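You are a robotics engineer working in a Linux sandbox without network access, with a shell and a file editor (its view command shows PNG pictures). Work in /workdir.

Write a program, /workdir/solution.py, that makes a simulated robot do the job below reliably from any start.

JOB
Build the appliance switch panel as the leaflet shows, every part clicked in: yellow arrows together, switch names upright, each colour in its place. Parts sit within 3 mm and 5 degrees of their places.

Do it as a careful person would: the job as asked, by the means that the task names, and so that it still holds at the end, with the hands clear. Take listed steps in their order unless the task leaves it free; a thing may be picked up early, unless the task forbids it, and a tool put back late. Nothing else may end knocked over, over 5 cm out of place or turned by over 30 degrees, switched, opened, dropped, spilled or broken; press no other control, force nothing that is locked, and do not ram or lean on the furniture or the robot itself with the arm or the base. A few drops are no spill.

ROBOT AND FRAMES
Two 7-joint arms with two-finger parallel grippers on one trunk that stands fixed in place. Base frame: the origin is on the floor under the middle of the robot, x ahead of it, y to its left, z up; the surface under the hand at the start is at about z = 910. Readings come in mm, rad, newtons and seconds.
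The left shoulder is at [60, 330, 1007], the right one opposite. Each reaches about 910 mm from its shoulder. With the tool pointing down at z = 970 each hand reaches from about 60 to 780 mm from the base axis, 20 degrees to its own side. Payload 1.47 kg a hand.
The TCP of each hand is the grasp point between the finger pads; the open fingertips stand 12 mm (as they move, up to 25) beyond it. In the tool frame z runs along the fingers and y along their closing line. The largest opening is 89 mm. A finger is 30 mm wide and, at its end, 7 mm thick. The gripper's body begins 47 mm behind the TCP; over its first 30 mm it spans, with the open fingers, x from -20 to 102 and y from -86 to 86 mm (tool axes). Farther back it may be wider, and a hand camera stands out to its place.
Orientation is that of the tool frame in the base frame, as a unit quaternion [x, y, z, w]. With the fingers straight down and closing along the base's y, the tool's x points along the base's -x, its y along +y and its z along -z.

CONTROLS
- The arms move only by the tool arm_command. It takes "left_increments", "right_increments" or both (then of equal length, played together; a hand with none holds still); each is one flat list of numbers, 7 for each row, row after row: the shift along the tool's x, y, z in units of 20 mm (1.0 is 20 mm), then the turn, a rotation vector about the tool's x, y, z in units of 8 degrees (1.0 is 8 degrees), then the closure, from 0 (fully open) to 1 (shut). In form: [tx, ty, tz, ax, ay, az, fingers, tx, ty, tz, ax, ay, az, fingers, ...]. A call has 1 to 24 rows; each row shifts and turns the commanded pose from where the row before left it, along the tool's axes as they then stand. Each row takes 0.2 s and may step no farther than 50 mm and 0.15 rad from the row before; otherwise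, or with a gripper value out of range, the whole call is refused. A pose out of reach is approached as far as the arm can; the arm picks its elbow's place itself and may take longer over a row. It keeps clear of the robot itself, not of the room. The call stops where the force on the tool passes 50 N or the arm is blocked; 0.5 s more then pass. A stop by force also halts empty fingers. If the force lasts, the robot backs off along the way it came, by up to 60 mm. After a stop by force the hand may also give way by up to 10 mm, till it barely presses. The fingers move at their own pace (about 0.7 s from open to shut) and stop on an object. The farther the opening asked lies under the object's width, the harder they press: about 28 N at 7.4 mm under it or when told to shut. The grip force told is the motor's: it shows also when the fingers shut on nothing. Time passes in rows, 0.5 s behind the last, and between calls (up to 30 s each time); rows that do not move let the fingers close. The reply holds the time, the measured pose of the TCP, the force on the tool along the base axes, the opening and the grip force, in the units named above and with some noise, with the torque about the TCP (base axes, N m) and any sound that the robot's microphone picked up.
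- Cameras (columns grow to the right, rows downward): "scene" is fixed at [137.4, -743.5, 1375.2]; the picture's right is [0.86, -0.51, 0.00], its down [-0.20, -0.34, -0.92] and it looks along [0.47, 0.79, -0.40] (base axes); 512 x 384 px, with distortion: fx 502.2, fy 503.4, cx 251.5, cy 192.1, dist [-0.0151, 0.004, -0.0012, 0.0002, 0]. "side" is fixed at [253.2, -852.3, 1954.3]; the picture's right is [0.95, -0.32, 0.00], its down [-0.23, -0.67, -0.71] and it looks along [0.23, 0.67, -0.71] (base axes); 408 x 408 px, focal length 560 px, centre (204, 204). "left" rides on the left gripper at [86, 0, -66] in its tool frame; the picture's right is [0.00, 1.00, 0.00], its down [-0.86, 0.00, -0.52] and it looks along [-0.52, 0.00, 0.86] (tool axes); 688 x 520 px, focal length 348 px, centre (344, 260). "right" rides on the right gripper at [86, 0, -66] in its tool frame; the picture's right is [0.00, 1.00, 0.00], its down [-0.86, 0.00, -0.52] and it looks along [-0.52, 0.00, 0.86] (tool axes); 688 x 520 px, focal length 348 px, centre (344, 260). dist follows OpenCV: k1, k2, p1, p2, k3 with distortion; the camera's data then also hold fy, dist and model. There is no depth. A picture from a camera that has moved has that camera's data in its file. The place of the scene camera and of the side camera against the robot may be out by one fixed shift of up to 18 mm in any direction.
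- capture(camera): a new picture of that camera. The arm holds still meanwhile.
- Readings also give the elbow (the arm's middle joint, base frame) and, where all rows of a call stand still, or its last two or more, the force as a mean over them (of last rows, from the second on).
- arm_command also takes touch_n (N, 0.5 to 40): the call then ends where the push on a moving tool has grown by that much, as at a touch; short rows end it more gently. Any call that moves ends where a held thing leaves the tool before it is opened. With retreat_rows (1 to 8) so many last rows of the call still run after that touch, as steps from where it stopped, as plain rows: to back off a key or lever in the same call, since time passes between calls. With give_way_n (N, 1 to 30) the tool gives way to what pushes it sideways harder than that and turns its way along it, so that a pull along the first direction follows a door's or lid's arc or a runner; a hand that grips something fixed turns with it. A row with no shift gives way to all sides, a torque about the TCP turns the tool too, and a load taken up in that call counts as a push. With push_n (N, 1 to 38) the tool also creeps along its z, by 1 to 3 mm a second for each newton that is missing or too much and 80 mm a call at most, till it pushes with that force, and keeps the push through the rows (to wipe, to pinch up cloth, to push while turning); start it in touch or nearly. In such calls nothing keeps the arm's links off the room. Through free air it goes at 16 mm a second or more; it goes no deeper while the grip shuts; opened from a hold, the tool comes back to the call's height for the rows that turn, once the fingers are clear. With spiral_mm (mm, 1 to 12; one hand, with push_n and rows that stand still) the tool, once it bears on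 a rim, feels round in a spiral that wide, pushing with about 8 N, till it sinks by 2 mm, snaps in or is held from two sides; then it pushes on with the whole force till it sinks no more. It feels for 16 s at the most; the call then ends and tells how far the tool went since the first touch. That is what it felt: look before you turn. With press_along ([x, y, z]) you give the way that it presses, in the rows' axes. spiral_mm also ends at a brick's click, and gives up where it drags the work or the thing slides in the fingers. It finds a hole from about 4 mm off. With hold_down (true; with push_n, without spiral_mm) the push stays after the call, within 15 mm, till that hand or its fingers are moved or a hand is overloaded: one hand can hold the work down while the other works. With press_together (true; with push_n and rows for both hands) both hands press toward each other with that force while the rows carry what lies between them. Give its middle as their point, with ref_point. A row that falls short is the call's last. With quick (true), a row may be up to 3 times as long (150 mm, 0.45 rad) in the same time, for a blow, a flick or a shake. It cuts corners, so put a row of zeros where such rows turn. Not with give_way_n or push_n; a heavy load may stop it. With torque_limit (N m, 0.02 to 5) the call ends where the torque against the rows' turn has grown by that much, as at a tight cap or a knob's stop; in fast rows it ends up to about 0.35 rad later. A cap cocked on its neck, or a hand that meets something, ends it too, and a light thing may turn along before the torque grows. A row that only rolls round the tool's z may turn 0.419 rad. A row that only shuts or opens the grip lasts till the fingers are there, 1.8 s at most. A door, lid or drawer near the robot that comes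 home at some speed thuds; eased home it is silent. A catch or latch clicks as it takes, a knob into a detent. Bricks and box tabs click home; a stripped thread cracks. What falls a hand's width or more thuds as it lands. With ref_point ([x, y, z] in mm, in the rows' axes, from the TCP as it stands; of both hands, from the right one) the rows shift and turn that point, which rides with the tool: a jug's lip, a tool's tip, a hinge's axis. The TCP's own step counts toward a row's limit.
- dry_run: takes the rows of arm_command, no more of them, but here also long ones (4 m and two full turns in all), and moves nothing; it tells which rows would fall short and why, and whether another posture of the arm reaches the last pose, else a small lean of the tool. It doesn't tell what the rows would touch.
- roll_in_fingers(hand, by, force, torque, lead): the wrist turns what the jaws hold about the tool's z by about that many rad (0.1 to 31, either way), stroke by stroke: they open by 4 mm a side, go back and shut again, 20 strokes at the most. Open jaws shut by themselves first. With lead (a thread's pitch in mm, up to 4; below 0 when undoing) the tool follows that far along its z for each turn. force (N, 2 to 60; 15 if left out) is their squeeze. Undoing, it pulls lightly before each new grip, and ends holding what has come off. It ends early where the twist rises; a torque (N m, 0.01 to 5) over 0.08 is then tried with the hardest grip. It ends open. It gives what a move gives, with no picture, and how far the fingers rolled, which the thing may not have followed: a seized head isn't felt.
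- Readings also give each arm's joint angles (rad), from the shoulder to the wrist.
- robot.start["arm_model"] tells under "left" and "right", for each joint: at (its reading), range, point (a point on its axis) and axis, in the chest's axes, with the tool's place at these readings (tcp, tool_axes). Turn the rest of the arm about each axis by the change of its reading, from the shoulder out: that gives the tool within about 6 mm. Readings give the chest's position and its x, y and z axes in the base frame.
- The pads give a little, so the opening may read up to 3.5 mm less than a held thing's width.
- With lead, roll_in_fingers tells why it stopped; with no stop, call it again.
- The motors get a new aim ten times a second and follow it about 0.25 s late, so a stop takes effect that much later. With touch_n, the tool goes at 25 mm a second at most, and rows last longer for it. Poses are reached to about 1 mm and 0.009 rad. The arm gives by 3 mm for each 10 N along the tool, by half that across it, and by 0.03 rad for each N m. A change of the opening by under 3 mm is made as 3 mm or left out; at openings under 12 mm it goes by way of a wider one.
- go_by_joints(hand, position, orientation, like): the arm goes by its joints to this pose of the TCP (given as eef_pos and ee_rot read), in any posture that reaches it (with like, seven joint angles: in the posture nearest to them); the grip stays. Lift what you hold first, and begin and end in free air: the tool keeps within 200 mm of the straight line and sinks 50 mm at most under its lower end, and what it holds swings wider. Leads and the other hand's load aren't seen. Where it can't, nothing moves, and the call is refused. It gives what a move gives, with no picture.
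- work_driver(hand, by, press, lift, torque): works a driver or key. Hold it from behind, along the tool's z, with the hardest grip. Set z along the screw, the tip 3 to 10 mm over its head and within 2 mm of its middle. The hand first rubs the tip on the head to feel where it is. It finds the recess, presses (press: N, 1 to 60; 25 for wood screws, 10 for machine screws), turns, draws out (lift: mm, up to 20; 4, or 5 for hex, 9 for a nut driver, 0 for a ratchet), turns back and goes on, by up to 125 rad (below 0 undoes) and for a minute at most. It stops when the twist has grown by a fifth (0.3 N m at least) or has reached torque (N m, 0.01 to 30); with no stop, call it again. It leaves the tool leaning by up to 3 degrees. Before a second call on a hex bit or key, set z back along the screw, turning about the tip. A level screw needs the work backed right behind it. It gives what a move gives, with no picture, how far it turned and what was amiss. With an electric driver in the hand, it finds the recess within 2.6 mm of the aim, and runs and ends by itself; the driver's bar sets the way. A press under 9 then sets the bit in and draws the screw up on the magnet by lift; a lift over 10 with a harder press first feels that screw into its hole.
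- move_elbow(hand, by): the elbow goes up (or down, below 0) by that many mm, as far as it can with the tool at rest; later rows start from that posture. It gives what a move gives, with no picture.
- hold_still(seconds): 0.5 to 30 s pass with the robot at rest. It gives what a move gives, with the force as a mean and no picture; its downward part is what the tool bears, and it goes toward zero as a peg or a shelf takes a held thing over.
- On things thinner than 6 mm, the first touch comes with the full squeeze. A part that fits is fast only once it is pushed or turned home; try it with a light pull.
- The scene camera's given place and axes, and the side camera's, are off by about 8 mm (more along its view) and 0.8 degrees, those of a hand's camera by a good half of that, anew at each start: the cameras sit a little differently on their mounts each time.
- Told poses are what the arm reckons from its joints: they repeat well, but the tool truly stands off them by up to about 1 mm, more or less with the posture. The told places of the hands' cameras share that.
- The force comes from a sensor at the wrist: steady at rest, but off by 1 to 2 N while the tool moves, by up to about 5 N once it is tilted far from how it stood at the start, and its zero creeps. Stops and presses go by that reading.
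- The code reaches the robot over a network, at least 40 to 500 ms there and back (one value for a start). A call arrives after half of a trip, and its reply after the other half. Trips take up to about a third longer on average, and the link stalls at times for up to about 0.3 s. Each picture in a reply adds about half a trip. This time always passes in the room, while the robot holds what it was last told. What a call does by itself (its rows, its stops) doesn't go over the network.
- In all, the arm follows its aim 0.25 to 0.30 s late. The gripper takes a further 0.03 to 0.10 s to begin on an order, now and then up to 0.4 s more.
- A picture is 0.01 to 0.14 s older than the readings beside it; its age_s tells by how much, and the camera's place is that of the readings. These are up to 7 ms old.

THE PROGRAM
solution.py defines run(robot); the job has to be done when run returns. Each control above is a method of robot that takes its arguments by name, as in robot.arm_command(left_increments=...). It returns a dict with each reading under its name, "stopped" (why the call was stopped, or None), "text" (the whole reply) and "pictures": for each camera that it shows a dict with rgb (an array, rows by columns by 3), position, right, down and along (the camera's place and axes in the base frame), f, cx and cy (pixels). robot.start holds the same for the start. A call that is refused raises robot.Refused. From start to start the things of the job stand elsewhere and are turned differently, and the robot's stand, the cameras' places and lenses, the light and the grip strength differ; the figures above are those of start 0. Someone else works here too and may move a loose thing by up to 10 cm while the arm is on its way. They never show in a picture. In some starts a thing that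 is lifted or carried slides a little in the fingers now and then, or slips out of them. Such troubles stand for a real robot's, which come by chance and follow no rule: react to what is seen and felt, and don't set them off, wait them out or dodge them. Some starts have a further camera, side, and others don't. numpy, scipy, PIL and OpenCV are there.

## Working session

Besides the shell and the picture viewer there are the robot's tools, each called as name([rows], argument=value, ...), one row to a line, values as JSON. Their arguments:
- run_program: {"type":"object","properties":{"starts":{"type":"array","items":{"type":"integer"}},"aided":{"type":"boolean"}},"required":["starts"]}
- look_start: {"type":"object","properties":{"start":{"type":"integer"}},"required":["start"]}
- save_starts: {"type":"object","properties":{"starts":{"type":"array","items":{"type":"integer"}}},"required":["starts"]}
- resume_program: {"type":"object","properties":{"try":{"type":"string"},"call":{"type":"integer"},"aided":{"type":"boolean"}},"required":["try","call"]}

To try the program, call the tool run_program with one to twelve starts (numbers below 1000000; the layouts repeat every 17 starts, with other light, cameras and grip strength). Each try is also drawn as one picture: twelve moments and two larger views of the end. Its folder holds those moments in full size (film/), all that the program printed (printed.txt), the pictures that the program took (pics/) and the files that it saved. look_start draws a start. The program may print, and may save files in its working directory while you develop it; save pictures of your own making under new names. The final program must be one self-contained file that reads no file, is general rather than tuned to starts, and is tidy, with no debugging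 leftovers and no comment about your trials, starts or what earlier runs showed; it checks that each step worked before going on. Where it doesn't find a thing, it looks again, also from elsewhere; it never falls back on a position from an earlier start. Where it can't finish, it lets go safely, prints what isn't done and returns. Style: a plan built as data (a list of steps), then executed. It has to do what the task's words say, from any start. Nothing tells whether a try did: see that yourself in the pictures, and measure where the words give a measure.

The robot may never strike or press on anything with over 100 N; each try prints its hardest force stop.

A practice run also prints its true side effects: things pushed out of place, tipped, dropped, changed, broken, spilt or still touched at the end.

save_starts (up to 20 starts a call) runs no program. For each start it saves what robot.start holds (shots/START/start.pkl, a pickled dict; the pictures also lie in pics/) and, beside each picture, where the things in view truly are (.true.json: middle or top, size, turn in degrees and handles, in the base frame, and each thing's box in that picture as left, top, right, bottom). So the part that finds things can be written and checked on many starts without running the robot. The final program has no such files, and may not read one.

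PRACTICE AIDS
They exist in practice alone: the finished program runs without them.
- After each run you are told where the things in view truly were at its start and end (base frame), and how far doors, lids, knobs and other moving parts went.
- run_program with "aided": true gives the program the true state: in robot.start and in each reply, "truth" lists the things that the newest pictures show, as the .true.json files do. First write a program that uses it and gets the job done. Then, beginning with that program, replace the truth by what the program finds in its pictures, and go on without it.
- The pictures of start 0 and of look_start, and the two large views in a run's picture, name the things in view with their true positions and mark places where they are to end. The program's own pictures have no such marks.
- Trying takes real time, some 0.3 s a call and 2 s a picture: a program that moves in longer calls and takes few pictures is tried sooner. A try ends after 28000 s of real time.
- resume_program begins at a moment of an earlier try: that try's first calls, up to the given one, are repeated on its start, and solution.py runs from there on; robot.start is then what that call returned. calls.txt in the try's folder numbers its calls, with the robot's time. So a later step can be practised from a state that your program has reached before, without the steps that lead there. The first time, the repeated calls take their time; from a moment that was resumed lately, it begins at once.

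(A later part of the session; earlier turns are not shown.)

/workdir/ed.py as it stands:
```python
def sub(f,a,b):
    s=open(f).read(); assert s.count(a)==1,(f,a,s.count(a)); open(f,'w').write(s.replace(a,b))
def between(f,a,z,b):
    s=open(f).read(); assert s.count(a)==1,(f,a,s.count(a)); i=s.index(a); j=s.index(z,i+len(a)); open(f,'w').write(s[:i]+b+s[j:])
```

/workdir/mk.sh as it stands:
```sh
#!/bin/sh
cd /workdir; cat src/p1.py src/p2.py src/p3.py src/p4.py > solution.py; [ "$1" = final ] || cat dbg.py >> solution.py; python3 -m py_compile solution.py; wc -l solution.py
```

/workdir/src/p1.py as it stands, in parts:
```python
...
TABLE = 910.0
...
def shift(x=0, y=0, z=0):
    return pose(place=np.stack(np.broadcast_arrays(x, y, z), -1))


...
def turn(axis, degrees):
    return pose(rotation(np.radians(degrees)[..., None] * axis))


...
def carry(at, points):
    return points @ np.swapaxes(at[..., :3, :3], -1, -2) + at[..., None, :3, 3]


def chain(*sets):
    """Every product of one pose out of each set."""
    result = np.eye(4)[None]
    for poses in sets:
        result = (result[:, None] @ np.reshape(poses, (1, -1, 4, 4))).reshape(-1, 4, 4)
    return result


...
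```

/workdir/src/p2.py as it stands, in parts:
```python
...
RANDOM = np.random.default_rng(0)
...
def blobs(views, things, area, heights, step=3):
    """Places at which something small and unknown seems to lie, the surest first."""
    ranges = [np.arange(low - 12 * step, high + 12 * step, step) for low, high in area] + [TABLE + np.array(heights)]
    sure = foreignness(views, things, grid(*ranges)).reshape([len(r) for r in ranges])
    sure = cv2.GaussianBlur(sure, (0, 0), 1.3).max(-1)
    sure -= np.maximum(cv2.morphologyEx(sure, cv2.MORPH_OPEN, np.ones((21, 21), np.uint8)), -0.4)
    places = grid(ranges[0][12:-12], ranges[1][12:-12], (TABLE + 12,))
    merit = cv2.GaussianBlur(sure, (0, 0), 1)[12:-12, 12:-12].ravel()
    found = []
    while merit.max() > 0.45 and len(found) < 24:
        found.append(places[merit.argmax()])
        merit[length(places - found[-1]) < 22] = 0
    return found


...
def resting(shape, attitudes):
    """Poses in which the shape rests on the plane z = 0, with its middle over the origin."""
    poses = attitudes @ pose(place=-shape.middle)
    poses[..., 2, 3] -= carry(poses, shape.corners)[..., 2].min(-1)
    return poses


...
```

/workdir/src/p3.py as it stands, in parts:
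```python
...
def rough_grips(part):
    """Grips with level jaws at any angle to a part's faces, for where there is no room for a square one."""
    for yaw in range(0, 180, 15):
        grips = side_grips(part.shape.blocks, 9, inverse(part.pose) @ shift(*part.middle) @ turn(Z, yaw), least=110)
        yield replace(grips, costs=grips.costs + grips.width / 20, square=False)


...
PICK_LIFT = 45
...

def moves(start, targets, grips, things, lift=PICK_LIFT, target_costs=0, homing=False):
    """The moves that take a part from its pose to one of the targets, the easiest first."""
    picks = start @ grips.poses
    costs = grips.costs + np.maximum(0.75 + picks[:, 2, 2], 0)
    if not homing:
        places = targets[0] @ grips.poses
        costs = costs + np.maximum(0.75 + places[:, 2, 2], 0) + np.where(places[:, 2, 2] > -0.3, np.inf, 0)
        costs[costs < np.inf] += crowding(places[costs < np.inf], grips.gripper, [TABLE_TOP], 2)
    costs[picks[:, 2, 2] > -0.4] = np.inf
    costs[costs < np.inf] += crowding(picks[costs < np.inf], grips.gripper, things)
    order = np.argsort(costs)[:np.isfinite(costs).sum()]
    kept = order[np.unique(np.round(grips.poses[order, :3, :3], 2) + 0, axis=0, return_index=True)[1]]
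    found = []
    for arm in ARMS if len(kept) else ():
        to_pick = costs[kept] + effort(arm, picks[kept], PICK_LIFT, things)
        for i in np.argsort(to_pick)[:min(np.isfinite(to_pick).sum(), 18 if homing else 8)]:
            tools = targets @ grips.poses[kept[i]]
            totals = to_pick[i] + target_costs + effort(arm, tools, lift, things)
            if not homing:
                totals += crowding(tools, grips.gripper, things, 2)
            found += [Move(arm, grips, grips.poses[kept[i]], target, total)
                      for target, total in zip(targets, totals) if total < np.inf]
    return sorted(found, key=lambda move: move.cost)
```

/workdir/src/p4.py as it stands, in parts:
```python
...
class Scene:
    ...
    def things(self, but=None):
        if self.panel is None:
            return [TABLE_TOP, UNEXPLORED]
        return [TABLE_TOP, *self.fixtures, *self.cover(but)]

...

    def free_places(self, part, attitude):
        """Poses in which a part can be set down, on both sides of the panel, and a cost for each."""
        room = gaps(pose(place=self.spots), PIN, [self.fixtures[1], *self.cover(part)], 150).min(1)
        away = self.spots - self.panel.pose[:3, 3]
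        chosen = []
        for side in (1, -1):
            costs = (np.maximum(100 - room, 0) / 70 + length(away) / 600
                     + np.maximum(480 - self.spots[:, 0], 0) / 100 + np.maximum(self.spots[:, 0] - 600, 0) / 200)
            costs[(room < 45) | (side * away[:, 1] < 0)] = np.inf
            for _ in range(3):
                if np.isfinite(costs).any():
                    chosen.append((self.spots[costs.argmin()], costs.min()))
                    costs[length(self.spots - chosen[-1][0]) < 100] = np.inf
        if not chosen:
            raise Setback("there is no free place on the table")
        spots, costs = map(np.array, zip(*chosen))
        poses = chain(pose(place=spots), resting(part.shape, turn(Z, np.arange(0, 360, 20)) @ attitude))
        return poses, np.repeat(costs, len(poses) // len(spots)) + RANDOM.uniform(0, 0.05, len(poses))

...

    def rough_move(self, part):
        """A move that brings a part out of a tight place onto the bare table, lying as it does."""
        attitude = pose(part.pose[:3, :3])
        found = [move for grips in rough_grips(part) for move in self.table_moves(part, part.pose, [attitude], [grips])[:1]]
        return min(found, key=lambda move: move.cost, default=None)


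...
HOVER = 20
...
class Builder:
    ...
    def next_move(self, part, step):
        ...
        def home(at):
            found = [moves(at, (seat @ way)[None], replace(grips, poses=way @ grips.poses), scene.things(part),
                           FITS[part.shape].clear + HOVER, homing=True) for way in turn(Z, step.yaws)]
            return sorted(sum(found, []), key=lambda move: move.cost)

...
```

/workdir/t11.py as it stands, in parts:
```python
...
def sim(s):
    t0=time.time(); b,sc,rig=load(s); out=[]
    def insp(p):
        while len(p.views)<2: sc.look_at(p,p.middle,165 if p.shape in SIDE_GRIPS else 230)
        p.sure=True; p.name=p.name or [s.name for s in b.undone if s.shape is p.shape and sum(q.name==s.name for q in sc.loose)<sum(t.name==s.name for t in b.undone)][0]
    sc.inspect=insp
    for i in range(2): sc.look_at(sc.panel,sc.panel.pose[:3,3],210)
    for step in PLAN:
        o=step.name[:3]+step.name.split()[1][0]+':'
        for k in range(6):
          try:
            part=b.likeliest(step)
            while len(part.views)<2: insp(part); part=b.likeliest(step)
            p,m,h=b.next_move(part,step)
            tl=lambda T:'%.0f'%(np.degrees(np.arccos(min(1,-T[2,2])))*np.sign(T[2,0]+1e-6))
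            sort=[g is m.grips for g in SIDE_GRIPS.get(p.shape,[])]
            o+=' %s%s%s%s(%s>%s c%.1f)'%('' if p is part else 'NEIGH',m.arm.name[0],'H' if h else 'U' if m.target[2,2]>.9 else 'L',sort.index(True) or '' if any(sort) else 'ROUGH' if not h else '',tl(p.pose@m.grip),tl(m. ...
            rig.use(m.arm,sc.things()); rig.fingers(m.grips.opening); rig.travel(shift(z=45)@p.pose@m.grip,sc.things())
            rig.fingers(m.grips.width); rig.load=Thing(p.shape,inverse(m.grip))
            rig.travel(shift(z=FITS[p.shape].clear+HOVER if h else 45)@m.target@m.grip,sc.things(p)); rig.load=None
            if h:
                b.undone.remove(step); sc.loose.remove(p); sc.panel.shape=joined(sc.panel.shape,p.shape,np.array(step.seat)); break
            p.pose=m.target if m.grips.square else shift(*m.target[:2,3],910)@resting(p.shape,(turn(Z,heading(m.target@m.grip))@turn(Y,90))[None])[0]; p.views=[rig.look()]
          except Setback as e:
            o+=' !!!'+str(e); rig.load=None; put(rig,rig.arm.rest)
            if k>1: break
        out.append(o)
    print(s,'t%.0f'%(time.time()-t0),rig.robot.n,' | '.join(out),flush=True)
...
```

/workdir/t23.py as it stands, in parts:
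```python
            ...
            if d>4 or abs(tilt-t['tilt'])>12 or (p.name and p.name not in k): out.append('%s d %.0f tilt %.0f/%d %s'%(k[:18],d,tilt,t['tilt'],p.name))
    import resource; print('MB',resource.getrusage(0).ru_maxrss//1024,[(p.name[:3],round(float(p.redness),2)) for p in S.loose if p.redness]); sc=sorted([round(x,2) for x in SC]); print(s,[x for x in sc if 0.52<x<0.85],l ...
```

```bash
cd /workdir; python3 - <<'E'
from ed import *
p3,p4='src/p3.py','src/p4.py'
sub(p3,'''lift=PICK_LIFT, target_costs=0, homing=False):
    """The moves that take a part from its pose to one of the targets, the easiest first."""
    picks = start @ grips.poses
''','''lift=PICK_LIFT, target_costs=0, rest=None):
    """The moves that take a part from its pose to one of the targets, the easiest first.

    Where the targets are places to set it down, rest is its pose there if the ground is the plane z = 0.
    """
    picks, homing = start @ grips.poses, rest is None
''')
sub(p3,"places = targets[0] @ grips.poses","places = shift(z=TABLE) @ rest @ grips.poses")
sub(p4,"FITS[part.shape].clear + HOVER, homing=True) for way","FITS[part.shape].clear + HOVER) for way")
sub(p4,'''    def free_places(self, part, attitude):
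        """Poses in which a part can be set down, on both sides of the panel, and a cost for each."""''','''    def free_places(self, part):
        """Places on both sides of the panel, each in many turns, where a part can be set down; and their costs."""''')
between(p4,"        poses = chain(pose(place=spots), resting(","    def rough_move(",'''        places = chain(pose(place=spots), turn(Z, np.arange(0, 360, 20)))
        return places, np.repeat(costs, len(places) // len(spots)) + RANDOM.uniform(0, 0.05, len(places))

    def table_moves(self, part, at, attitudes, sorts):
        """The moves that bring a part from a pose to a free place, with the first sort of grip that can."""
        places, costs = self.free_places(part)
        for grips in sorts:
            found = [move for rest in resting(part.shape, attitudes)
                     for move in moves(at, places @ rest, grips, self.things(part), target_costs=costs, rest=rest)]
            if found:
                return sorted(found, key=lambda move: move.cost)
        return []

''')
between(p4,"        attitude = pose(part.pose[:3, :3])","        return min(found, key",'''        attitude = pose(part.pose[None, :3, :3])
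        found = [move for grips in rough_grips(part) for move in self.table_moves(part, part.pose, attitude, [grips])[:1]]
''')
sub('t11.py',"shift(*m.target[:2,3],910)","shift(*m.target[:2,3],carry(m.target,p.shape.corners)[:,2].min())")
E
export OMP_NUM_THREADS=1 OPENBLAS_NUM_THREADS=1; (timeout 560 python3 t11.py 0 2 4 6 8 10 12 14 > /tmp/a.txt 2>&1 &); timeout 560 python3 t11.py 1 3 5 7 9 11 13 15 16 > /tmp/b.txt 2>&1; sleep 8; cat /tmp/a.txt /tmp/b.txt
```

```text
0 t36 304 grif: | reds: lU(-29>60 c1.5)@508,182 | blus: rL(61>60 c2.3)@506,-431 rU(52>-38 c1.3)@508,182 | blas: lL(8>8 c1.3)@624,163 lU(60>-30 c1.3)@508,182 | fusm: rU(-39>45 c1.2)@508,182 | fusm: rL(21>30 c1.2)@504,200 lU(52>-38 c1.3)@508,182 | fusm: rU(59>-30 c1.9)@508,182 | facp: | brof: lL(9>30 c3.6)@468,-249 rU(60>-30 c3.2)@508,182 | blaf: lU(52>-30 c3.2)@508,182 | redf: lU2(61>-30 c3.3)@508,182
2 t30 267 grif: | reds: lL(43>53 c1.9)@490,330 rU(52>-38 c1.5)@584,-487 | blus: rL3(16>15 c1.2)@575,-503 rU(52>-38 c1.5)@584,-487 | blas: lU(53>-38 c1.4)@556,141 | fusm: | fusm: rU(-30>60 c2.2)@584,-487 | fusm: rL(19>38 c1.2)@553,159 lU(52>-38 c1.3)@556,141 | facp: | brof: lU(53>-30 c3.4)@556,141 | blaf: lU(64>-15 c2.7)@556,141 | redf: lU(56>-30 c3.5)@556,141
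4 t33 285 grif: | reds: lU1(53>-38 c2.3)@517,310 | blus: | blas: lU(-23>68 c3.8)@641,373 | fusm: lL(39>38 c1.3)@551,327 lU(52>-38 c1.3)@547,308 | fusm: lL(15>15 c1.2)@557,324 lU(52>-38 c1.4)@547,308 | fusm: lL(-0>0 c1.5)@551,327 lU(52>-38 c1.3)@547,308 | facp: | brof: lLROUGH(0>0 c3.6)@513,-104 rU(60>-30 c3.1)@524,-110 | blaf: lL(5>0 c2.4)@515,-118 lU(60>-30 c3.2)@547,308 | redf: lU(49>-30 c2.7)@547,308
6 t36 306 grif: | reds: lU(53>-38 c1.4)@516,259 | blus: rL(37>30 c1.2)@519,277 lU(52>-38 c1.2)@516,259 | blas: lU(47>-38 c1.8)@516,259 | fusm: rL(1>0 c2.1)@537,-386 rU(52>-38 c1.3)@516,259 | fusm: rL(8>8 c1.4)@563,-364 rU(-30>60 c1.5)@516,259 | fusm: rL(30>30 c1.2)@519,277 lU(52>-38 c1.3)@516,259 | facp: | brof: lL(15>15 c2.8)@504,255 rU(60>-30 c3.6)@516,259 | blaf: lU1(50>-30 c4.5)@516,259 | redf: lL3(10>0 c3.4)@548,481 lU(60>-30 c3.1)@516,259
8 t23 222 grif: | reds: lL(0>0 c1.0)@513,195 lU(52>-38 c1.3)@510,177 | blus: lH(18>18 c1.3) | blas: lH(-24>-24 c1.7) | fusm: | fusm: rU(-30>60 c2.5)@581,-449 | fusm: rU(43>-38 c1.3)@581,-449 | facp: | brof: lU(-14>68 c3.2)@597,-237 | blaf: lU(-13>68 c3.2)@597,-237 | redf: lU(-40>52 c4.2)@597,-237
10 t33 296 grif: | reds: lU(-38>52 c1.6)@511,206 | blus: lU(-23>68 c3.9)@506,418 | blas: lL(30>30 c1.2)@515,224 lU(52>-38 c1.3)@511,206 | fusm: rU(52>-38 c1.6)@511,206 | fusm: rU(53>-38 c1.5)@511,206 | fusm: rU(-38>52 c1.8)@511,206 | facp: | brof: lL(-2>8 c3.4)@508,430 lU(60>-30 c3.2)@511,206 | blaf: lL(37>37 c3.7)@481,-218 lU(60>-30 c3.3)@511,206 | redf: lU(52>-30 c3.0)@511,206
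12 t36 302 grif: | reds: lU(42>-30 c0.8)@562,255 | blus: lL1(8>8 c1.8)@565,273 lU(52>-38 c1.3)@562,255 | blas: lL(0>0 c1.0)@565,273 lU(52>-38 c1.3)@562,255 | fusm: rL1(-1>0 c2.1)@594,-392 rU(60>-30 c1.3)@562,255 | fusm: rL(-8>-8 c1.4)@577,-385 rU(60>-30 c1.3)@562,255 | fusm: rL3(15>15 c1.2)@577,-385 rU(60>-30 c1.3)@562,255 | facp: | brof: lL(-3>-15 c3.3)@550,251 rU(60>-30 c3.3)@562,255 | blaf: lU(52>-23 c2.8)@562,255 | redf: lU(-31>52 c4.7)@581,-164
14 t31 293 grif: lH(12>12 c1.3) | reds: lL(8>8 c1.2)@543,178 lU(-30>60 c1.5)@546,160 | blus: lU(29>30 c0.7)@546,160 | blas: lU(51>-38 c1.6)@576,160 | fusm: | fusm: lU(60>-30 c1.3)@576,160 | fusm: rL(30>30 c1.2)@579,178 lU(52>-38 c1.3)@576,160 | facp: | brof: lL(7>0 c2.5)@564,156 lU(60>-30 c3.4)@576,160 | blaf: lL(5>8 c2.8)@564,164 rU(60>-30 c3.2)@575,-259 | redf: lL3(-5>0 c3.0)@574,382 lU(60>-30 c3.1)@576,160
1 t30 293 grif: lH(-6>-6 c1.4) | reds: lL(24>23 c1.2)@588,161 lU(-30>60 c1.4)@592,143 rH(18>18 c1.4) | blus: lL(31>30 c1.2)@588,161 lU(52>-38 c1.3)@592,143 | blas: lU(-22>52 c2.4)@442,140 | fusm: rU(52>-38 c1.8)@574,-487 | fusm: rL(23>23 c1.4)@595,161 lU(52>-38 c1.3)@592,143 | fusm: rU(-30>60 c2.8)@574,-487 | facp: | brof: | blaf: lL(-23>-22 c3.3)@580,139 rU(60>-30 c3.4)@600,-276 | redf: lU(54>-30 c3.9)@592,143 lH(-12>-12 c1.3)
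3 t34 287 grif: | reds: lU(-38>52 c1.6)@480,255 | blus: lL(25>30 c1.7)@484,273 lU(52>-38 c1.3)@480,255 | blas: lU(45>-45 c1.8)@480,255 | fusm: lL(22>22 c1.2)@490,271 lU(52>-38 c1.4)@480,255 | fusm: rU(61>-38 c1.5)@480,255 | fusm: rL(31>30 c1.2)@477,273 lU(52>-38 c1.3)@480,255 | facp: | brof: lL3(15>-8 c2.9)@468,255 rU(60>-30 c3.1)@480,255 | blaf: lL(4>0 c2.5)@474,265 lU(60>-30 c3.7)@480,255 | redf: lU(65>-15 c2.2)@480,255
5 t38 300 grif: | reds: lU(-21>68 c2.6)@515,160 | blus: lU(52>-38 c1.3)@515,160 | blas: rU(43>-38 c1.2)@515,160 | fusm: rL(30>30 c1.2)@512,178 lU(52>-38 c1.3)@515,160 | fusm: rL(29>30 c1.2)@512,178 lU(52>-38 c1.3)@515,160 | fusm: rL3(14>30 c1.0)@532,166 lU(-38>52 c1.5)@515,160 | facp: | brof: lU(-13>68 c3.1)@544,-259 | blaf: lLROUGH(0>0 c2.3)@527,164 rL(-15>-15 c3.0)@508,-375 rU(60>-30 c3.1)@515,160 | redf: lL3(27>45 c3.0)@506,168 lU(60>-30 c4.0)@515,160
7 t27 249 grif: | reds: lU(-31>60 c2.4)@409,102 | blus: lU(-27>52 c1.7)@561,204 | blas: | fusm: | fusm: rL2(-2>0 c2.1)@568,-410 rU(52>-38 c1.5)@591,203 | fusm: rL3(12>30 c1.3)@563,-414 rU(52>-38 c1.5)@591,203 | facp: | brof: lU(-35>52 c4.8)@591,203 | blaf: lU(64>-15 c2.5)@591,203 | redf: lL3(4>0 c2.5)@579,203 rU(60>-30 c3.4)@591,203
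9 t38 297 grif: | reds: lU(-37>52 c1.3)@520,156 | blus: rL(31>30 c1.2)@517,174 lU(52>-38 c1.2)@520,156 | blas: rL(30>30 c1.1)@523,174 lU(52>-38 c1.3)@520,156 | fusm: rU(-37>52 c1.5)@520,156 | fusm: rL(38>38 c1.2)@517,174 lU(52>-38 c1.2)@520,156 | fusm: rL3(14>30 c1.1)@523,174 lU(52>-38 c1.2)@520,156 | facp: | brof: lU(-15>68 c3.0)@509,-263 | blaf: lL(3>0 c2.8)@490,377 lU(60>-30 c3.1)@520,156 | redf: lU(-11>68 c2.4)@509,-263
11 t38 319 grif: | reds: lU(-45>45 c1.5)@464,270 | blus: lL3(1>0 c1.0)@483,270 lU(-38>52 c1.7)@464,270 | blas: lU(53>-38 c1.2)@584,283 | fusm: rU(52>-38 c1.6)@564,-352 | fusm: lL3(7>8 c1.7)@574,300 lU(52>-38 c1.2)@584,283 | fusm: lL(30>30 c1.3)@593,300 lU(52>-38 c1.2)@584,283 | facp: | brof: lL(-7>0 c2.5)@590,294 lU(60>-30 c3.3)@541,-143 | blaf: lLROUGH(0>0 c3.2)@489,262 lU(60>-30 c4.0)@494,274 | redf: lL(10>-7 c2.9)@482,269 rU(60>-30 c3.2)@541,-143
13 t35 281 grif: | reds: lU(49>-30 c1.1)@576,310 | blus: lL(8>8 c1.3)@579,328 lU(52>-38 c1.4)@576,310 | blas: lL(8>8 c2.2)@579,328 lU(52>-38 c1.4)@576,310 | fusm: rL(-32>-23 c1.6)@558,-313 lU(60>-30 c1.3)@576,310 | fusm: lL1(-7>-8 c2.4)@557,310 lU(-30>60 c1.6)@576,310 | fusm: lU(22>-45 c2.9)@576,310 | facp: | brof: lL(31>23 c3.4)@564,310 lU(60>-30 c3.9)@576,310 | blaf: lL3(-0>0 c1.9)@564,310 lU(60>-30 c3.9)@576,310 | redf: lU(63>-15 c2.5)@576,310
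15 t34 288 grif: | reds: lL(-21>-15 c1.3)@517,167 lU(52>-38 c1.3)@520,149 | blus: rL(31>30 c1.1)@517,167 lU(52>-38 c1.3)@520,149 | blas: lU(53>-38 c1.5)@550,151 | fusm: | fusm: rU(-22>68 c1.9)@594,-477 | fusm: lLROUGH(22>22 c3.7)@532,155 rU(-22>68 c2.2)@594,-477 | facp: | brof: lU(64>-23 c2.9)@550,151 | blaf: lL(16>22 c3.2)@557,161 lU(60>-30 c4.0)@550,151 | redf: lL(-8>-8 c3.3)@538,372 lU(60>-30 c3.1)@550,151
16 t34 288 grif: | reds: lU(-38>68 c2.1)@516,159 | blus: lU(52>-38 c1.6)@516,159 | blas: lU(-31>60 c1.7)@516,159 | fusm: rU(52>-38 c1.3)@516,159 | fusm: rL(38>38 c1.2)@512,177 lU(52>-38 c1.2)@516,159 | fusm: rU(43>-38 c1.2)@516,159 | facp: | brof: lU(58>-30 c3.8)@516,159 | blaf: lL(10>8 c2.8)@503,159 rU(60>-30 c3.1)@515,-260 | redf: lU(-13>68 c3.0)@515,-260
```

```bash
cd /workdir; ./mk.sh; export OMP_NUM_THREADS=1 OPENBLAS_NUM_THREADS=1; sed -i "s/len(S.loose),'blobs'/len(S.loose),'spots',len(S.spots),int((S.spots[:,2]>915).sum()),'of',len(level_spots(S.fixtures[0])),'blobs'/" t23.py; (timeout 500 python3 t23.py 028_start52 028_start57 028_start62 > /tmp/a.txt 2>&1 &); timeout 500 python3 t23.py 028_start56 028_start59 028_start60 > /tmp/b.txt 2>&1; sleep 5; cat /tmp/a.txt /tmp/b.txt
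```

```text
1841 solution.py
MB 345 [('red', 1.37), ('bla', 0.24), ('bro', 0.48)]
028_start52 [0.62, 0.72, 0.74, 0.77, 0.77, 0.78, 0.82] 11 spots 325 87 of 327 blobs [24, 16] 25s []
MB 372 [('red', 1.33), ('bla', 0.27), ('bro', 0.5)]
028_start57 [0.67, 0.78] 11 spots 324 87 of 327 blobs [23, 3] 26s []
MB 372 [('bla', 0.23)]
028_start62 [0.69, 0.77, 0.77] 9 spots 312 87 of 327 blobs [23, 4, 3] 21s ['brown fuse carrier d 116 tilt 90/81 ', 'red fuse carrier(n d 111 tilt 95/81 black fuse carrier']
MB 347 [('red', 1.47), ('bla', 0.27), ('bro', 0.55)]
028_start56 [0.56, 0.56, 0.58, 0.73] 11 spots 312 87 of 327 blobs [24, 11] 26s ['black fuse carrier d 2 tilt 95/81 black fuse carrier']
MB 370 [('bla', 0.26), ('red', 1.4), ('bro', 0.53)]
028_start59 [0.53, 0.61, 0.66, 0.83] 11 spots 322 87 of 327 blobs [20, 3] 23s []
MB 372 [('red', 1.21), ('bro', 0.49), ('bla', 0.27)]
028_start60 [0.53, 0.55, 0.62, 0.73, 0.75] 11 spots 313 87 of 327 blobs [23, 4] 24s []
```

```bash
cd /workdir; sed -i 's/len(found) < 24:/len(found) < 32:/' src/p2.py; ./mk.sh; cp -r src src_v5
```

```text
1841 solution.py
```

run_program(starts=[69,72,73,75,79,81,82,83], aided=true)

```text
start 69: the program ran to its end; ended at 2092 s after 1303 calls; force stops 0; side effects: none; picture: runs/029_start69/film.png
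truly, at the start (base frame, mm): back box block middle [601.0, -66.0, 961.0], turned -89.0 degrees; grid frame middle [572.0, 144.0, 935.0], turned -89.0 degrees; red switch module middle [751.0, 351.0, 922.0], turned 136.0 degrees; blue switch module middle [713.0, 113.0, 931.0], turned 95.0 degrees; black switch module middle [762.0, 36.0, 928.0], turned 1.0 degrees; fuse module middle [749.0, -199.0, 931.0], turned 17.0 degrees; fuse module middle [705.0, -258.0, 931.0], turned -101.0 degrees; fuse module middle [661.0, -415.0, 931.0], turned -20.0 degrees; face plate middle [581.0, -281.0, 938.0], turned -89.0 degrees; brown fuse carrier middle [619.0, 281.0, 931.0], turned 169.0 degrees; black fuse carrier middle [728.0, 232.0, 926.0], turned -32.0 degrees; red fuse carrier middle [611.0, 377.0, 917.0], turned 121.0 degrees; switch parts board middle [616.0, -66.0, 921.0], turned -89.0 degrees
truly, at the end (base frame, mm): back box block middle [606.0, -61.0, 961.0], turned -90.0 degrees; grid frame middle [606.0, -61.0, 1002.0], turned -89.0 degrees; red switch module middle [638.0, -35.0, 998.0], turned -89.0 degrees; blue switch module middle [639.0, -60.0, 998.0], turned -89.0 degrees; black switch module middle [639.0, -85.0, 998.0], turned -89.0 degrees; fuse module middle [573.0, -86.0, 997.0], turned 91.0 degrees; fuse module middle [573.0, -61.0, 997.0], turned 90.0 degrees; fuse module middle [572.0, -36.0, 997.0], turned 90.0 degrees; face plate middle [606.0, -61.0, 1009.0], turned 90.0 degrees; brown fuse carrier middle [572.0, -36.0, 1014.0], turned -88.0 degrees; black fuse carrier middle [592.0, 145.0, 931.0], turned 99.0 degrees; red fuse carrier middle [611.0, 377.0, 917.0], turned 121.0 degrees
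[105] The grid frame is clicked in.
[190] The red switch is clicked in.
[278] The blue switch is clicked in.
[342] The black switch is clicked in.
[400] The fuse module is clicked in.
[484] The fuse module is clicked in.
[550] The fuse module is clicked in.
[589] The face plate is clicked in.
[644] The brown fuse carrier is clicked in.
[721] Setback: the black fuse carrier does not find its opening.
[823] Setback: the black fuse carrier is not to be seen.
[920] Setback: the black fuse carrier is not to be seen.
[1012] Setback: the black fuse carrier is not to be seen.
[1106] Setback: the black fuse carrier is not to be seen.
[1202] Setback: the black fuse carrier is not to be seen.
[1300] Setback: the black fuse carrier is not to be seen.
[1303] Not done: black fuse carrier, red fuse carrier.
MB 689 cpu 178 calls [1303, 310] real 3103

start 72: the program ran to its end; ended at 1649 s after 795 calls; force stops 0; side effects: none; picture: runs/029_start72/film.png
truly, at the start (base frame, mm): back box block middle [536.0, 87.0, 961.0], turned 1.0 degrees; grid frame middle [529.0, 311.0, 935.0], turned -93.0 degrees; red switch module middle [701.0, 349.0, 931.0], turned -4.0 degrees; blue switch module middle [655.0, 243.0, 939.0], turned -93.0 degrees; black switch module middle [686.0, 290.0, 931.0], turned 48.0 degrees; fuse module middle [681.0, -13.0, 931.0], turned -22.0 degrees; fuse module middle [686.0, 178.0, 931.0], turned 134.0 degrees; fuse module middle [659.0, -169.0, 931.0], turned 172.0 degrees; face plate middle [505.0, -114.0, 938.0], turned -93.0 degrees; brown fuse carrier middle [584.0, 472.0, 917.0], turned -29.0 degrees; black fuse carrier middle [691.0, 500.0, 917.0], turned -172.0 degrees; red fuse carrier middle [575.0, 524.0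, 917.0], turned 63.0 degrees; switch parts board middle [557.0, 99.0, 921.0], turned -93.0 degrees
truly, at the end (base frame, mm): back box block middle [541.0, 86.0, 961.0], turned -1.0 degrees; grid frame middle [541.0, 86.0, 1002.0], turned -1.0 degrees; red switch module middle [516.0, 119.0, 998.0], turned -1.0 degrees; blue switch module middle [541.0, 119.0, 998.0], turned -1.0 degrees; black switch module middle [566.0, 118.0, 998.0], turned -1.0 degrees; fuse module middle [565.0, 52.0, 997.0], turned 179.0 degrees; fuse module middle [515.0, 53.0, 997.0], turned 179.0 degrees; fuse module middle [540.0, 53.0, 997.0], turned 179.0 degrees; face plate middle [541.0, 86.0, 1009.0], turned 179.0 degrees; brown fuse carrier middle [515.0, 52.0, 1014.0], turned 178.0 degrees; black fuse carrier middle [540.0, 52.0, 1014.0], turned 180.0 degrees; red fuse carrier middle [566.0, 52.0, 1014.0], turned 178.0 degrees
[110] The grid frame is clicked in.
[207] The red switch is clicked in.
[239] The blue switch is clicked in.
[298] The black switch is clicked in.
[357] The fuse module is clicked in.
[435] The fuse module is clicked in.
[515] The fuse module is clicked in.
[553] The face plate is clicked in.
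[657] The brown fuse carrier is clicked in.
solution.py:1807: RuntimeWarning: invalid value encountered in arccos
  _p('  MOVE',part.name,'HOME' if h else 'up' if m.target[2,2]>.9 else 'lying',m.arm.name,'cost %.1f'%m.cost,'w %.0f/%.0f'%(m.grips.width,m.grips.opening),'' if m.grips.square else 'ROUGH','tilt %.0f -> %.0f'%tuple(np.degrees(np.arccos(-T[2,2]))*np.sign(T[2,0]+1e-6) for T in(A,B)),m.target[:3,3])
[736] The black fuse carrier is clicked in.
[792] The red fuse carrier is clicked in.
[795] The panel is built.
MB 379 cpu 82 calls [795, 121] real 2501

start 73: the program ran to its end; ended at 1520 s after 900 calls; force stops 0; side effects: none; picture: runs/029_start73/film.png
truly, at the start (base frame, mm): back box block middle [473.0, -68.0, 961.0], turned 92.0 degrees; grid frame middle [556.0, 160.0, 935.0], turned -90.0 degrees; red switch module middle [618.0, 356.0, 922.0], turned 167.0 degrees; blue switch module middle [665.0, 53.0, 931.0], turned -97.0 degrees; black switch module middle [738.0, -141.0, 930.0], turned 1.0 degrees; fuse module middle [711.0, -70.0, 931.0], turned 180.0 degrees; fuse module middle [698.0, -256.0, 931.0], turned 127.0 degrees; fuse module middle [748.0, -402.0, 927.0], turned -4.0 degrees; face plate middle [556.0, -265.0, 938.0], turned -90.0 degrees; brown fuse carrier middle [516.0, 362.0, 917.0], turned 144.0 degrees; black fuse carrier middle [661.0, 324.0, 917.0], turned -165.0 degrees; red fuse carrier middle [745.0, 289.0, 921.0], turned -9.0 degrees; switch parts board middle [596.0, -50.0, 921.0], turned -90.0 degrees
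truly, at the end (base frame, mm): back box block middle [467.0, -64.0, 961.0], turned 96.0 degrees; grid frame middle [467.0, -64.0, 1002.0], turned 97.0 degrees; red switch module middle [437.0, -93.0, 998.0], turned 97.0 degrees; blue switch module middle [435.0, -68.0, 998.0], turned 97.0 degrees; black switch module middle [432.0, -43.0, 998.0], turned 96.0 degrees; fuse module middle [500.0, -61.0, 997.0], turned -83.0 degrees; fuse module middle [503.0, -85.0, 997.0], turned -84.0 degrees; fuse module middle [497.0, -36.0, 997.0], turned 97.0 degrees; face plate middle [467.0, -64.0, 1009.0], turned -84.0 degrees; brown fuse carrier middle [503.0, -85.0, 1014.0], turned -85.0 degrees; black fuse carrier middle [500.0, -61.0, 1014.0], turned -83.0 degrees; red fuse carrier middle [497.0, -36.0, 1014.0], turned -86.0 degrees
[104] The grid frame is clicked in.
[183] The red switch is clicked in.
[238] The blue switch is clicked in.
[300] The black switch is clicked in.
[383] The fuse module is clicked in.
[462] The fuse module is clicked in.
[515] Setback: the fuse module is not where it was.
[628] The fuse module is clicked in.
[668] The face plate is clicked in.
[740] The brown fuse carrier is clicked in.
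[817] The black fuse carrier is clicked in.
[897] The red fuse carrier is clicked in.
[900] The panel is built.
MB 602 cpu 111 calls [900, 160] real 2460

start 75: the program ran to its end; ended at 1468 s after 706 calls; force stops 0; side effects: none; picture: runs/029_start75/film.png
truly, at the start (base frame, mm): back box block middle [590.0, -19.0, 961.0], turned 166.0 degrees; grid frame middle [543.0, 205.0, 935.0], turned -91.0 degrees; red switch module middle [545.0, 396.0, 922.0], turned 143.0 degrees; blue switch module middle [735.0, 162.0, 927.0], turned -1.0 degrees; black switch module middle [673.0, 202.0, 939.0], turned -91.0 degrees; fuse module middle [664.0, -163.0, 937.0], turned -91.0 degrees; fuse module middle [720.0, -221.0, 928.0], turned -1.0 degrees; fuse module middle [548.0, -328.0, 931.0], turned -177.0 degrees; face plate middle [532.0, -220.0, 938.0], turned -91.0 degrees; brown fuse carrier middle [698.0, 320.0, 926.0], turned 96.0 degrees; black fuse carrier middle [672.0, 398.0, 917.0], turned -87.0 degrees; red fuse carrier middle [576.0, 301.0, 926.0], turned 8.0 degrees; switch parts board middle [578.0, -6.0, 921.0], turned -91.0 degrees
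truly, at the end (base frame, mm): back box block middle [583.0, -23.0, 961.0], turned 165.0 degrees; grid frame middle [583.0, -23.0, 1002.0], turned 165.0 degrees; red switch module middle [599.0, -62.0, 998.0], turned 165.0 degrees; blue switch module middle [574.0, -55.0, 998.0], turned 165.0 degrees; black switch module middle [550.0, -48.0, 998.0], turned 165.0 degrees; fuse module middle [616.0, 2.0, 997.0], turned 165.0 degrees; fuse module middle [592.0, 9.0, 997.0], turned 165.0 degrees; fuse module middle [568.0, 15.0, 997.0], turned -15.0 degrees; face plate middle [583.0, -23.0, 1009.0], turned -16.0 degrees; brown fuse carrier middle [616.0, 3.0, 1014.0], turned -16.0 degrees; black fuse carrier middle [592.0, 8.0, 1014.0], turned -15.0 degrees; red fuse carrier middle [568.0, 15.0, 1014.0], turned -16.0 degrees
[103] The grid frame is clicked in.
[161] The red switch is clicked in.
[225] The blue switch is clicked in.
[258] The black switch is clicked in.
[293] The fuse module is clicked in.
[372] The fuse module is clicked in.
[455] The fuse module is clicked in.
[493] The face plate is clicked in.
[575] The brown fuse carrier is clicked in.
[626] The black fuse carrier is clicked in.
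[703] The red fuse carrier is clicked in.
[706] The panel is built.
MB 373 cpu 74 calls [706, 110] real 2257

start 79: the program ran to its end; ended at 1519 s after 782 calls; force stops 0; side effects: none; picture: runs/029_start79/film.png
truly, at the start (base frame, mm): back box block middle [523.0, 66.0, 961.0], turned -84.0 degrees; grid frame middle [475.0, 272.0, 935.0], turned -84.0 degrees; red switch module middle [618.0, 409.0, 931.0], turned -56.0 degrees; blue switch module middle [650.0, 167.0, 931.0], turned -41.0 degrees; black switch module middle [652.0, 240.0, 931.0], turned -80.0 degrees; fuse module middle [659.0, 61.0, 931.0], turned 137.0 degrees; fuse module middle [675.0, -54.0, 931.0], turned -163.0 degrees; fuse module middle [599.0, -261.0, 931.0], turned 45.0 degrees; face plate middle [522.0, -150.0, 938.0], turned -84.0 degrees; brown fuse carrier middle [619.0, 523.0, 917.0], turned 179.0 degrees; black fuse carrier middle [513.0, 372.0, 926.0], turned -132.0 degrees; red fuse carrier middle [522.0, 483.0, 917.0], turned -39.0 degrees; switch parts board middle [538.0, 68.0, 921.0], turned -84.0 degrees
truly, at the end (base frame, mm): back box block middle [522.0, 75.0, 961.0], turned -86.0 degrees; grid frame middle [522.0, 75.0, 1002.0], turned -86.0 degrees; red switch module middle [553.0, 103.0, 998.0], turned -86.0 degrees; blue switch module middle [555.0, 78.0, 998.0], turned -85.0 degrees; black switch module middle [557.0, 53.0, 998.0], turned -86.0 degrees; fuse module middle [490.0, 73.0, 997.0], turned 94.0 degrees; fuse module middle [491.0, 48.0, 997.0], turned 95.0 degrees; fuse module middle [488.0, 98.0, 997.0], turned 94.0 degrees; face plate middle [522.0, 75.0, 1009.0], turned 94.0 degrees; brown fuse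 carrier middle [488.0, 98.0, 1014.0], turned 94.0 degrees; black fuse carrier middle [490.0, 73.0, 1014.0], turned 96.0 degrees; red fuse carrier middle [492.0, 48.0, 1014.0], turned 94.0 degrees
[108] The grid frame is clicked in.
[174] The red switch left the fingers over its seat.
[184] The red switch is clicked in.
[264] The blue switch is clicked in.
[322] The black switch is clicked in.
[377] The fuse module is clicked in.
[460] The fuse module is clicked in.
[537] The fuse module is clicked in.
[578] The face plate is clicked in.
[651] The brown fuse carrier is clicked in.
[728] The black fuse carrier is clicked in.
[778] The red fuse carrier is clicked in.
[782] The panel is built.
MB 373 cpu 86 calls [782, 121] real 2353

start 81: the program ran to its end; ended at 1405 s after 832 calls; force stops 0; side effects: none; picture: runs/029_start81/film.png
truly, at the start (base frame, mm): back box block middle [581.0, 100.0, 961.0], turned -90.0 degrees; grid frame middle [556.0, 310.0, 935.0], turned -90.0 degrees; red switch module middle [742.0, 380.0, 929.0], turned 0.0 degrees; blue switch module middle [696.0, 244.0, 931.0], turned 5.0 degrees; black switch module middle [716.0, 92.0, 931.0], turned 164.0 degrees; fuse module middle [741.0, 32.0, 928.0], turned 0.0 degrees; fuse module middle [715.0, 169.0, 931.0], turned 132.0 degrees; fuse module middle [653.0, -272.0, 928.0], turned -90.0 degrees; face plate middle [556.0, -115.0, 938.0], turned -90.0 degrees; brown fuse carrier middle [722.0, 473.0, 917.0], turned -92.0 degrees; black fuse carrier middle [682.0, 428.0, 926.0], turned -94.0 degrees; red fuse carrier middle [573.0, 518.0, 917.0], turned -89.0 degrees; switch parts board middle [596.0, 100.0, 921.0], turned -90.0 degrees
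truly, at the end (base frame, mm): back box block middle [583.0, 118.0, 961.0], turned -94.0 degrees; grid frame middle [583.0, 118.0, 1002.0], turned -93.0 degrees; red switch module middle [617.0, 141.0, 998.0], turned -93.0 degrees; blue switch module middle [615.0, 116.0, 998.0], turned -94.0 degrees; black switch module middle [614.0, 91.0, 998.0], turned -93.0 degrees; fuse module middle [550.0, 120.0, 997.0], turned 87.0 degrees; fuse module middle [548.0, 95.0, 997.0], turned 87.0 degrees; fuse module middle [551.0, 145.0, 997.0], turned 87.0 degrees; face plate middle [583.0, 118.0, 1009.0], turned 87.0 degrees; brown fuse carrier middle [551.0, 145.0, 1014.0], turned 88.0 degrees; black fuse carrier middle [550.0, 120.0, 1014.0], turned 87.0 degrees; red fuse carrier middle [548.0, 95.0, 1014.0], turned 88.0 degrees
[104] The grid frame is clicked in.
[163] The red switch is clicked in.
[245] The blue switch is clicked in.
[330] The black switch is clicked in.
[408] The fuse module is clicked in.
[462] The fuse module is clicked in.
[537] The fuse module is clicked in.
[578] The face plate is clicked in.
[700] The brown fuse carrier is clicked in.
[774] The black fuse carrier is clicked in.
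[828] The red fuse carrier is clicked in.
[832] The panel is built.
MB 377 cpu 87 calls [832, 134] real 2171

start 82: the program ran to its end; ended at 1252 s after 743 calls; force stops 0; side effects: none; picture: runs/029_start82/film.png
truly, at the start (base frame, mm): back box block middle [628.0, -62.0, 961.0], turned 166.0 degrees; grid frame middle [556.0, 160.0, 935.0], turned -90.0 degrees; red switch module middle [713.0, 259.0, 931.0], turned 148.0 degrees; blue switch module middle [686.0, 100.0, 939.0], turned -90.0 degrees; black switch module middle [697.0, 147.0, 931.0], turned -63.0 degrees; fuse module middle [686.0, -205.0, 937.0], turned -90.0 degrees; fuse module middle [703.0, -268.0, 931.0], turned -104.0 degrees; fuse module middle [472.0, -109.0, 931.0], turned 33.0 degrees; face plate middle [556.0, -265.0, 938.0], turned -90.0 degrees; brown fuse carrier middle [632.0, 358.0, 917.0], turned -144.0 degrees; black fuse carrier middle [665.0, 257.0, 926.0], turned -69.0 degrees; red fuse carrier middle [580.0, 326.0, 917.0], turned 172.0 degrees
truly, at the end (base frame, mm): back box block middle [626.0, -54.0, 961.0], turned 166.0 degrees; grid frame middle [626.0, -54.0, 1002.0], turned 166.0 degrees; red switch module middle [642.0, -92.0, 998.0], turned 167.0 degrees; blue switch module middle [618.0, -86.0, 998.0], turned 166.0 degrees; black switch module middle [594.0, -80.0, 998.0], turned 166.0 degrees; fuse module middle [658.0, -28.0, 997.0], turned 166.0 degrees; fuse module middle [609.0, -16.0, 997.0], turned -14.0 degrees; fuse module middle [634.0, -22.0, 997.0], turned -14.0 degrees; face plate middle [626.0, -54.0, 1009.0], turned -14.0 degrees; brown fuse carrier middle [658.0, -28.0, 1014.0], turned -14.0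 degrees; black fuse carrier middle [634.0, -21.0, 1014.0], turned -15.0 degrees; red fuse carrier middle [609.0, -16.0, 1014.0], turned -12.0 degrees
[105] The grid frame is clicked in.
[188] The red switch is clicked in.
[250] The blue switch is clicked in.
[307] The black switch is clicked in.
[341] The fuse module is clicked in.
[395] The fuse module is clicked in.
[475] The fuse module is clicked in.
[514] The face plate is clicked in.
[585] The brown fuse carrier is clicked in.
[662] The black fuse carrier is clicked in.
[740] The red fuse carrier is clicked in.
[743] The panel is built.
MB 373 cpu 80 calls [743, 118] real 2006

start 83: the program ran to its end; ended at 1424 s after 867 calls; force stops 0; side effects: none; picture: runs/029_start83/film.png
truly, at the start (base frame, mm): back box block middle [572.0, -59.0, 961.0], turned -86.0 degrees; grid frame middle [532.0, 149.0, 935.0], turned -86.0 degrees; red switch module middle [626.0, 318.0, 928.0], turned 94.0 degrees; blue switch module middle [713.0, -212.0, 931.0], turned -138.0 degrees; black switch module middle [668.0, 102.0, 931.0], turned -57.0 degrees; fuse module middle [728.0, -3.0, 928.0], turned 5.0 degrees; fuse module middle [691.0, -266.0, 937.0], turned -86.0 degrees; fuse module middle [581.0, -385.0, 931.0], turned 143.0 degrees; face plate middle [562.0, -275.0, 938.0], turned -86.0 degrees; brown fuse carrier middle [685.0, 287.0, 926.0], turned -41.0 degrees; black fuse carrier middle [721.0, 196.0, 917.0], turned -5.0 degrees; red fuse carrier middle [567.0, 371.0, 917.0], turned 60.0 degrees; switch parts board middle [587.0, -58.0, 921.0], turned -86.0 degrees
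truly, at the end (base frame, mm): back box block middle [563.0, -56.0, 961.0], turned -86.0 degrees; grid frame middle [563.0, -56.0, 1002.0], turned -86.0 degrees; red switch module middle [594.0, -29.0, 998.0], turned -86.0 degrees; blue switch module middle [596.0, -54.0, 998.0], turned -86.0 degrees; black switch module middle [597.0, -79.0, 998.0], turned -86.0 degrees; fuse module middle [532.0, -83.0, 997.0], turned 94.0 degrees; fuse module middle [528.0, -34.0, 997.0], turned -86.0 degrees; fuse module middle [530.0, -59.0, 997.0], turned 94.0 degrees; face plate middle [563.0, -56.0, 1009.0], turned 94.0 degrees; brown fuse carrier middle [528.0, -34.0, 1014.0], turned 93.0 degrees; black fuse carrier middle [530.0, -58.0, 1014.0], turned 93.0 degrees; red fuse carrier middle [532.0, -83.0, 1014.0], turned 94.0 degrees
[103] The grid frame is clicked in.
[117] Setback: the part is not where it was.
[285] The red switch is clicked in.
[380] The blue switch is clicked in.
[434] The black switch is clicked in.
[466] The fuse module is clicked in.
[520] The fuse module is clicked in.
[616] The fuse module is clicked in.
[653] The face plate is clicked in.
[732] The brown fuse carrier is clicked in.
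[809] The black fuse carrier is clicked in.
[863] The red fuse carrier is clicked in.
[867] The panel is built.
MB 421 cpu 104 calls [867, 150] real 2302
```

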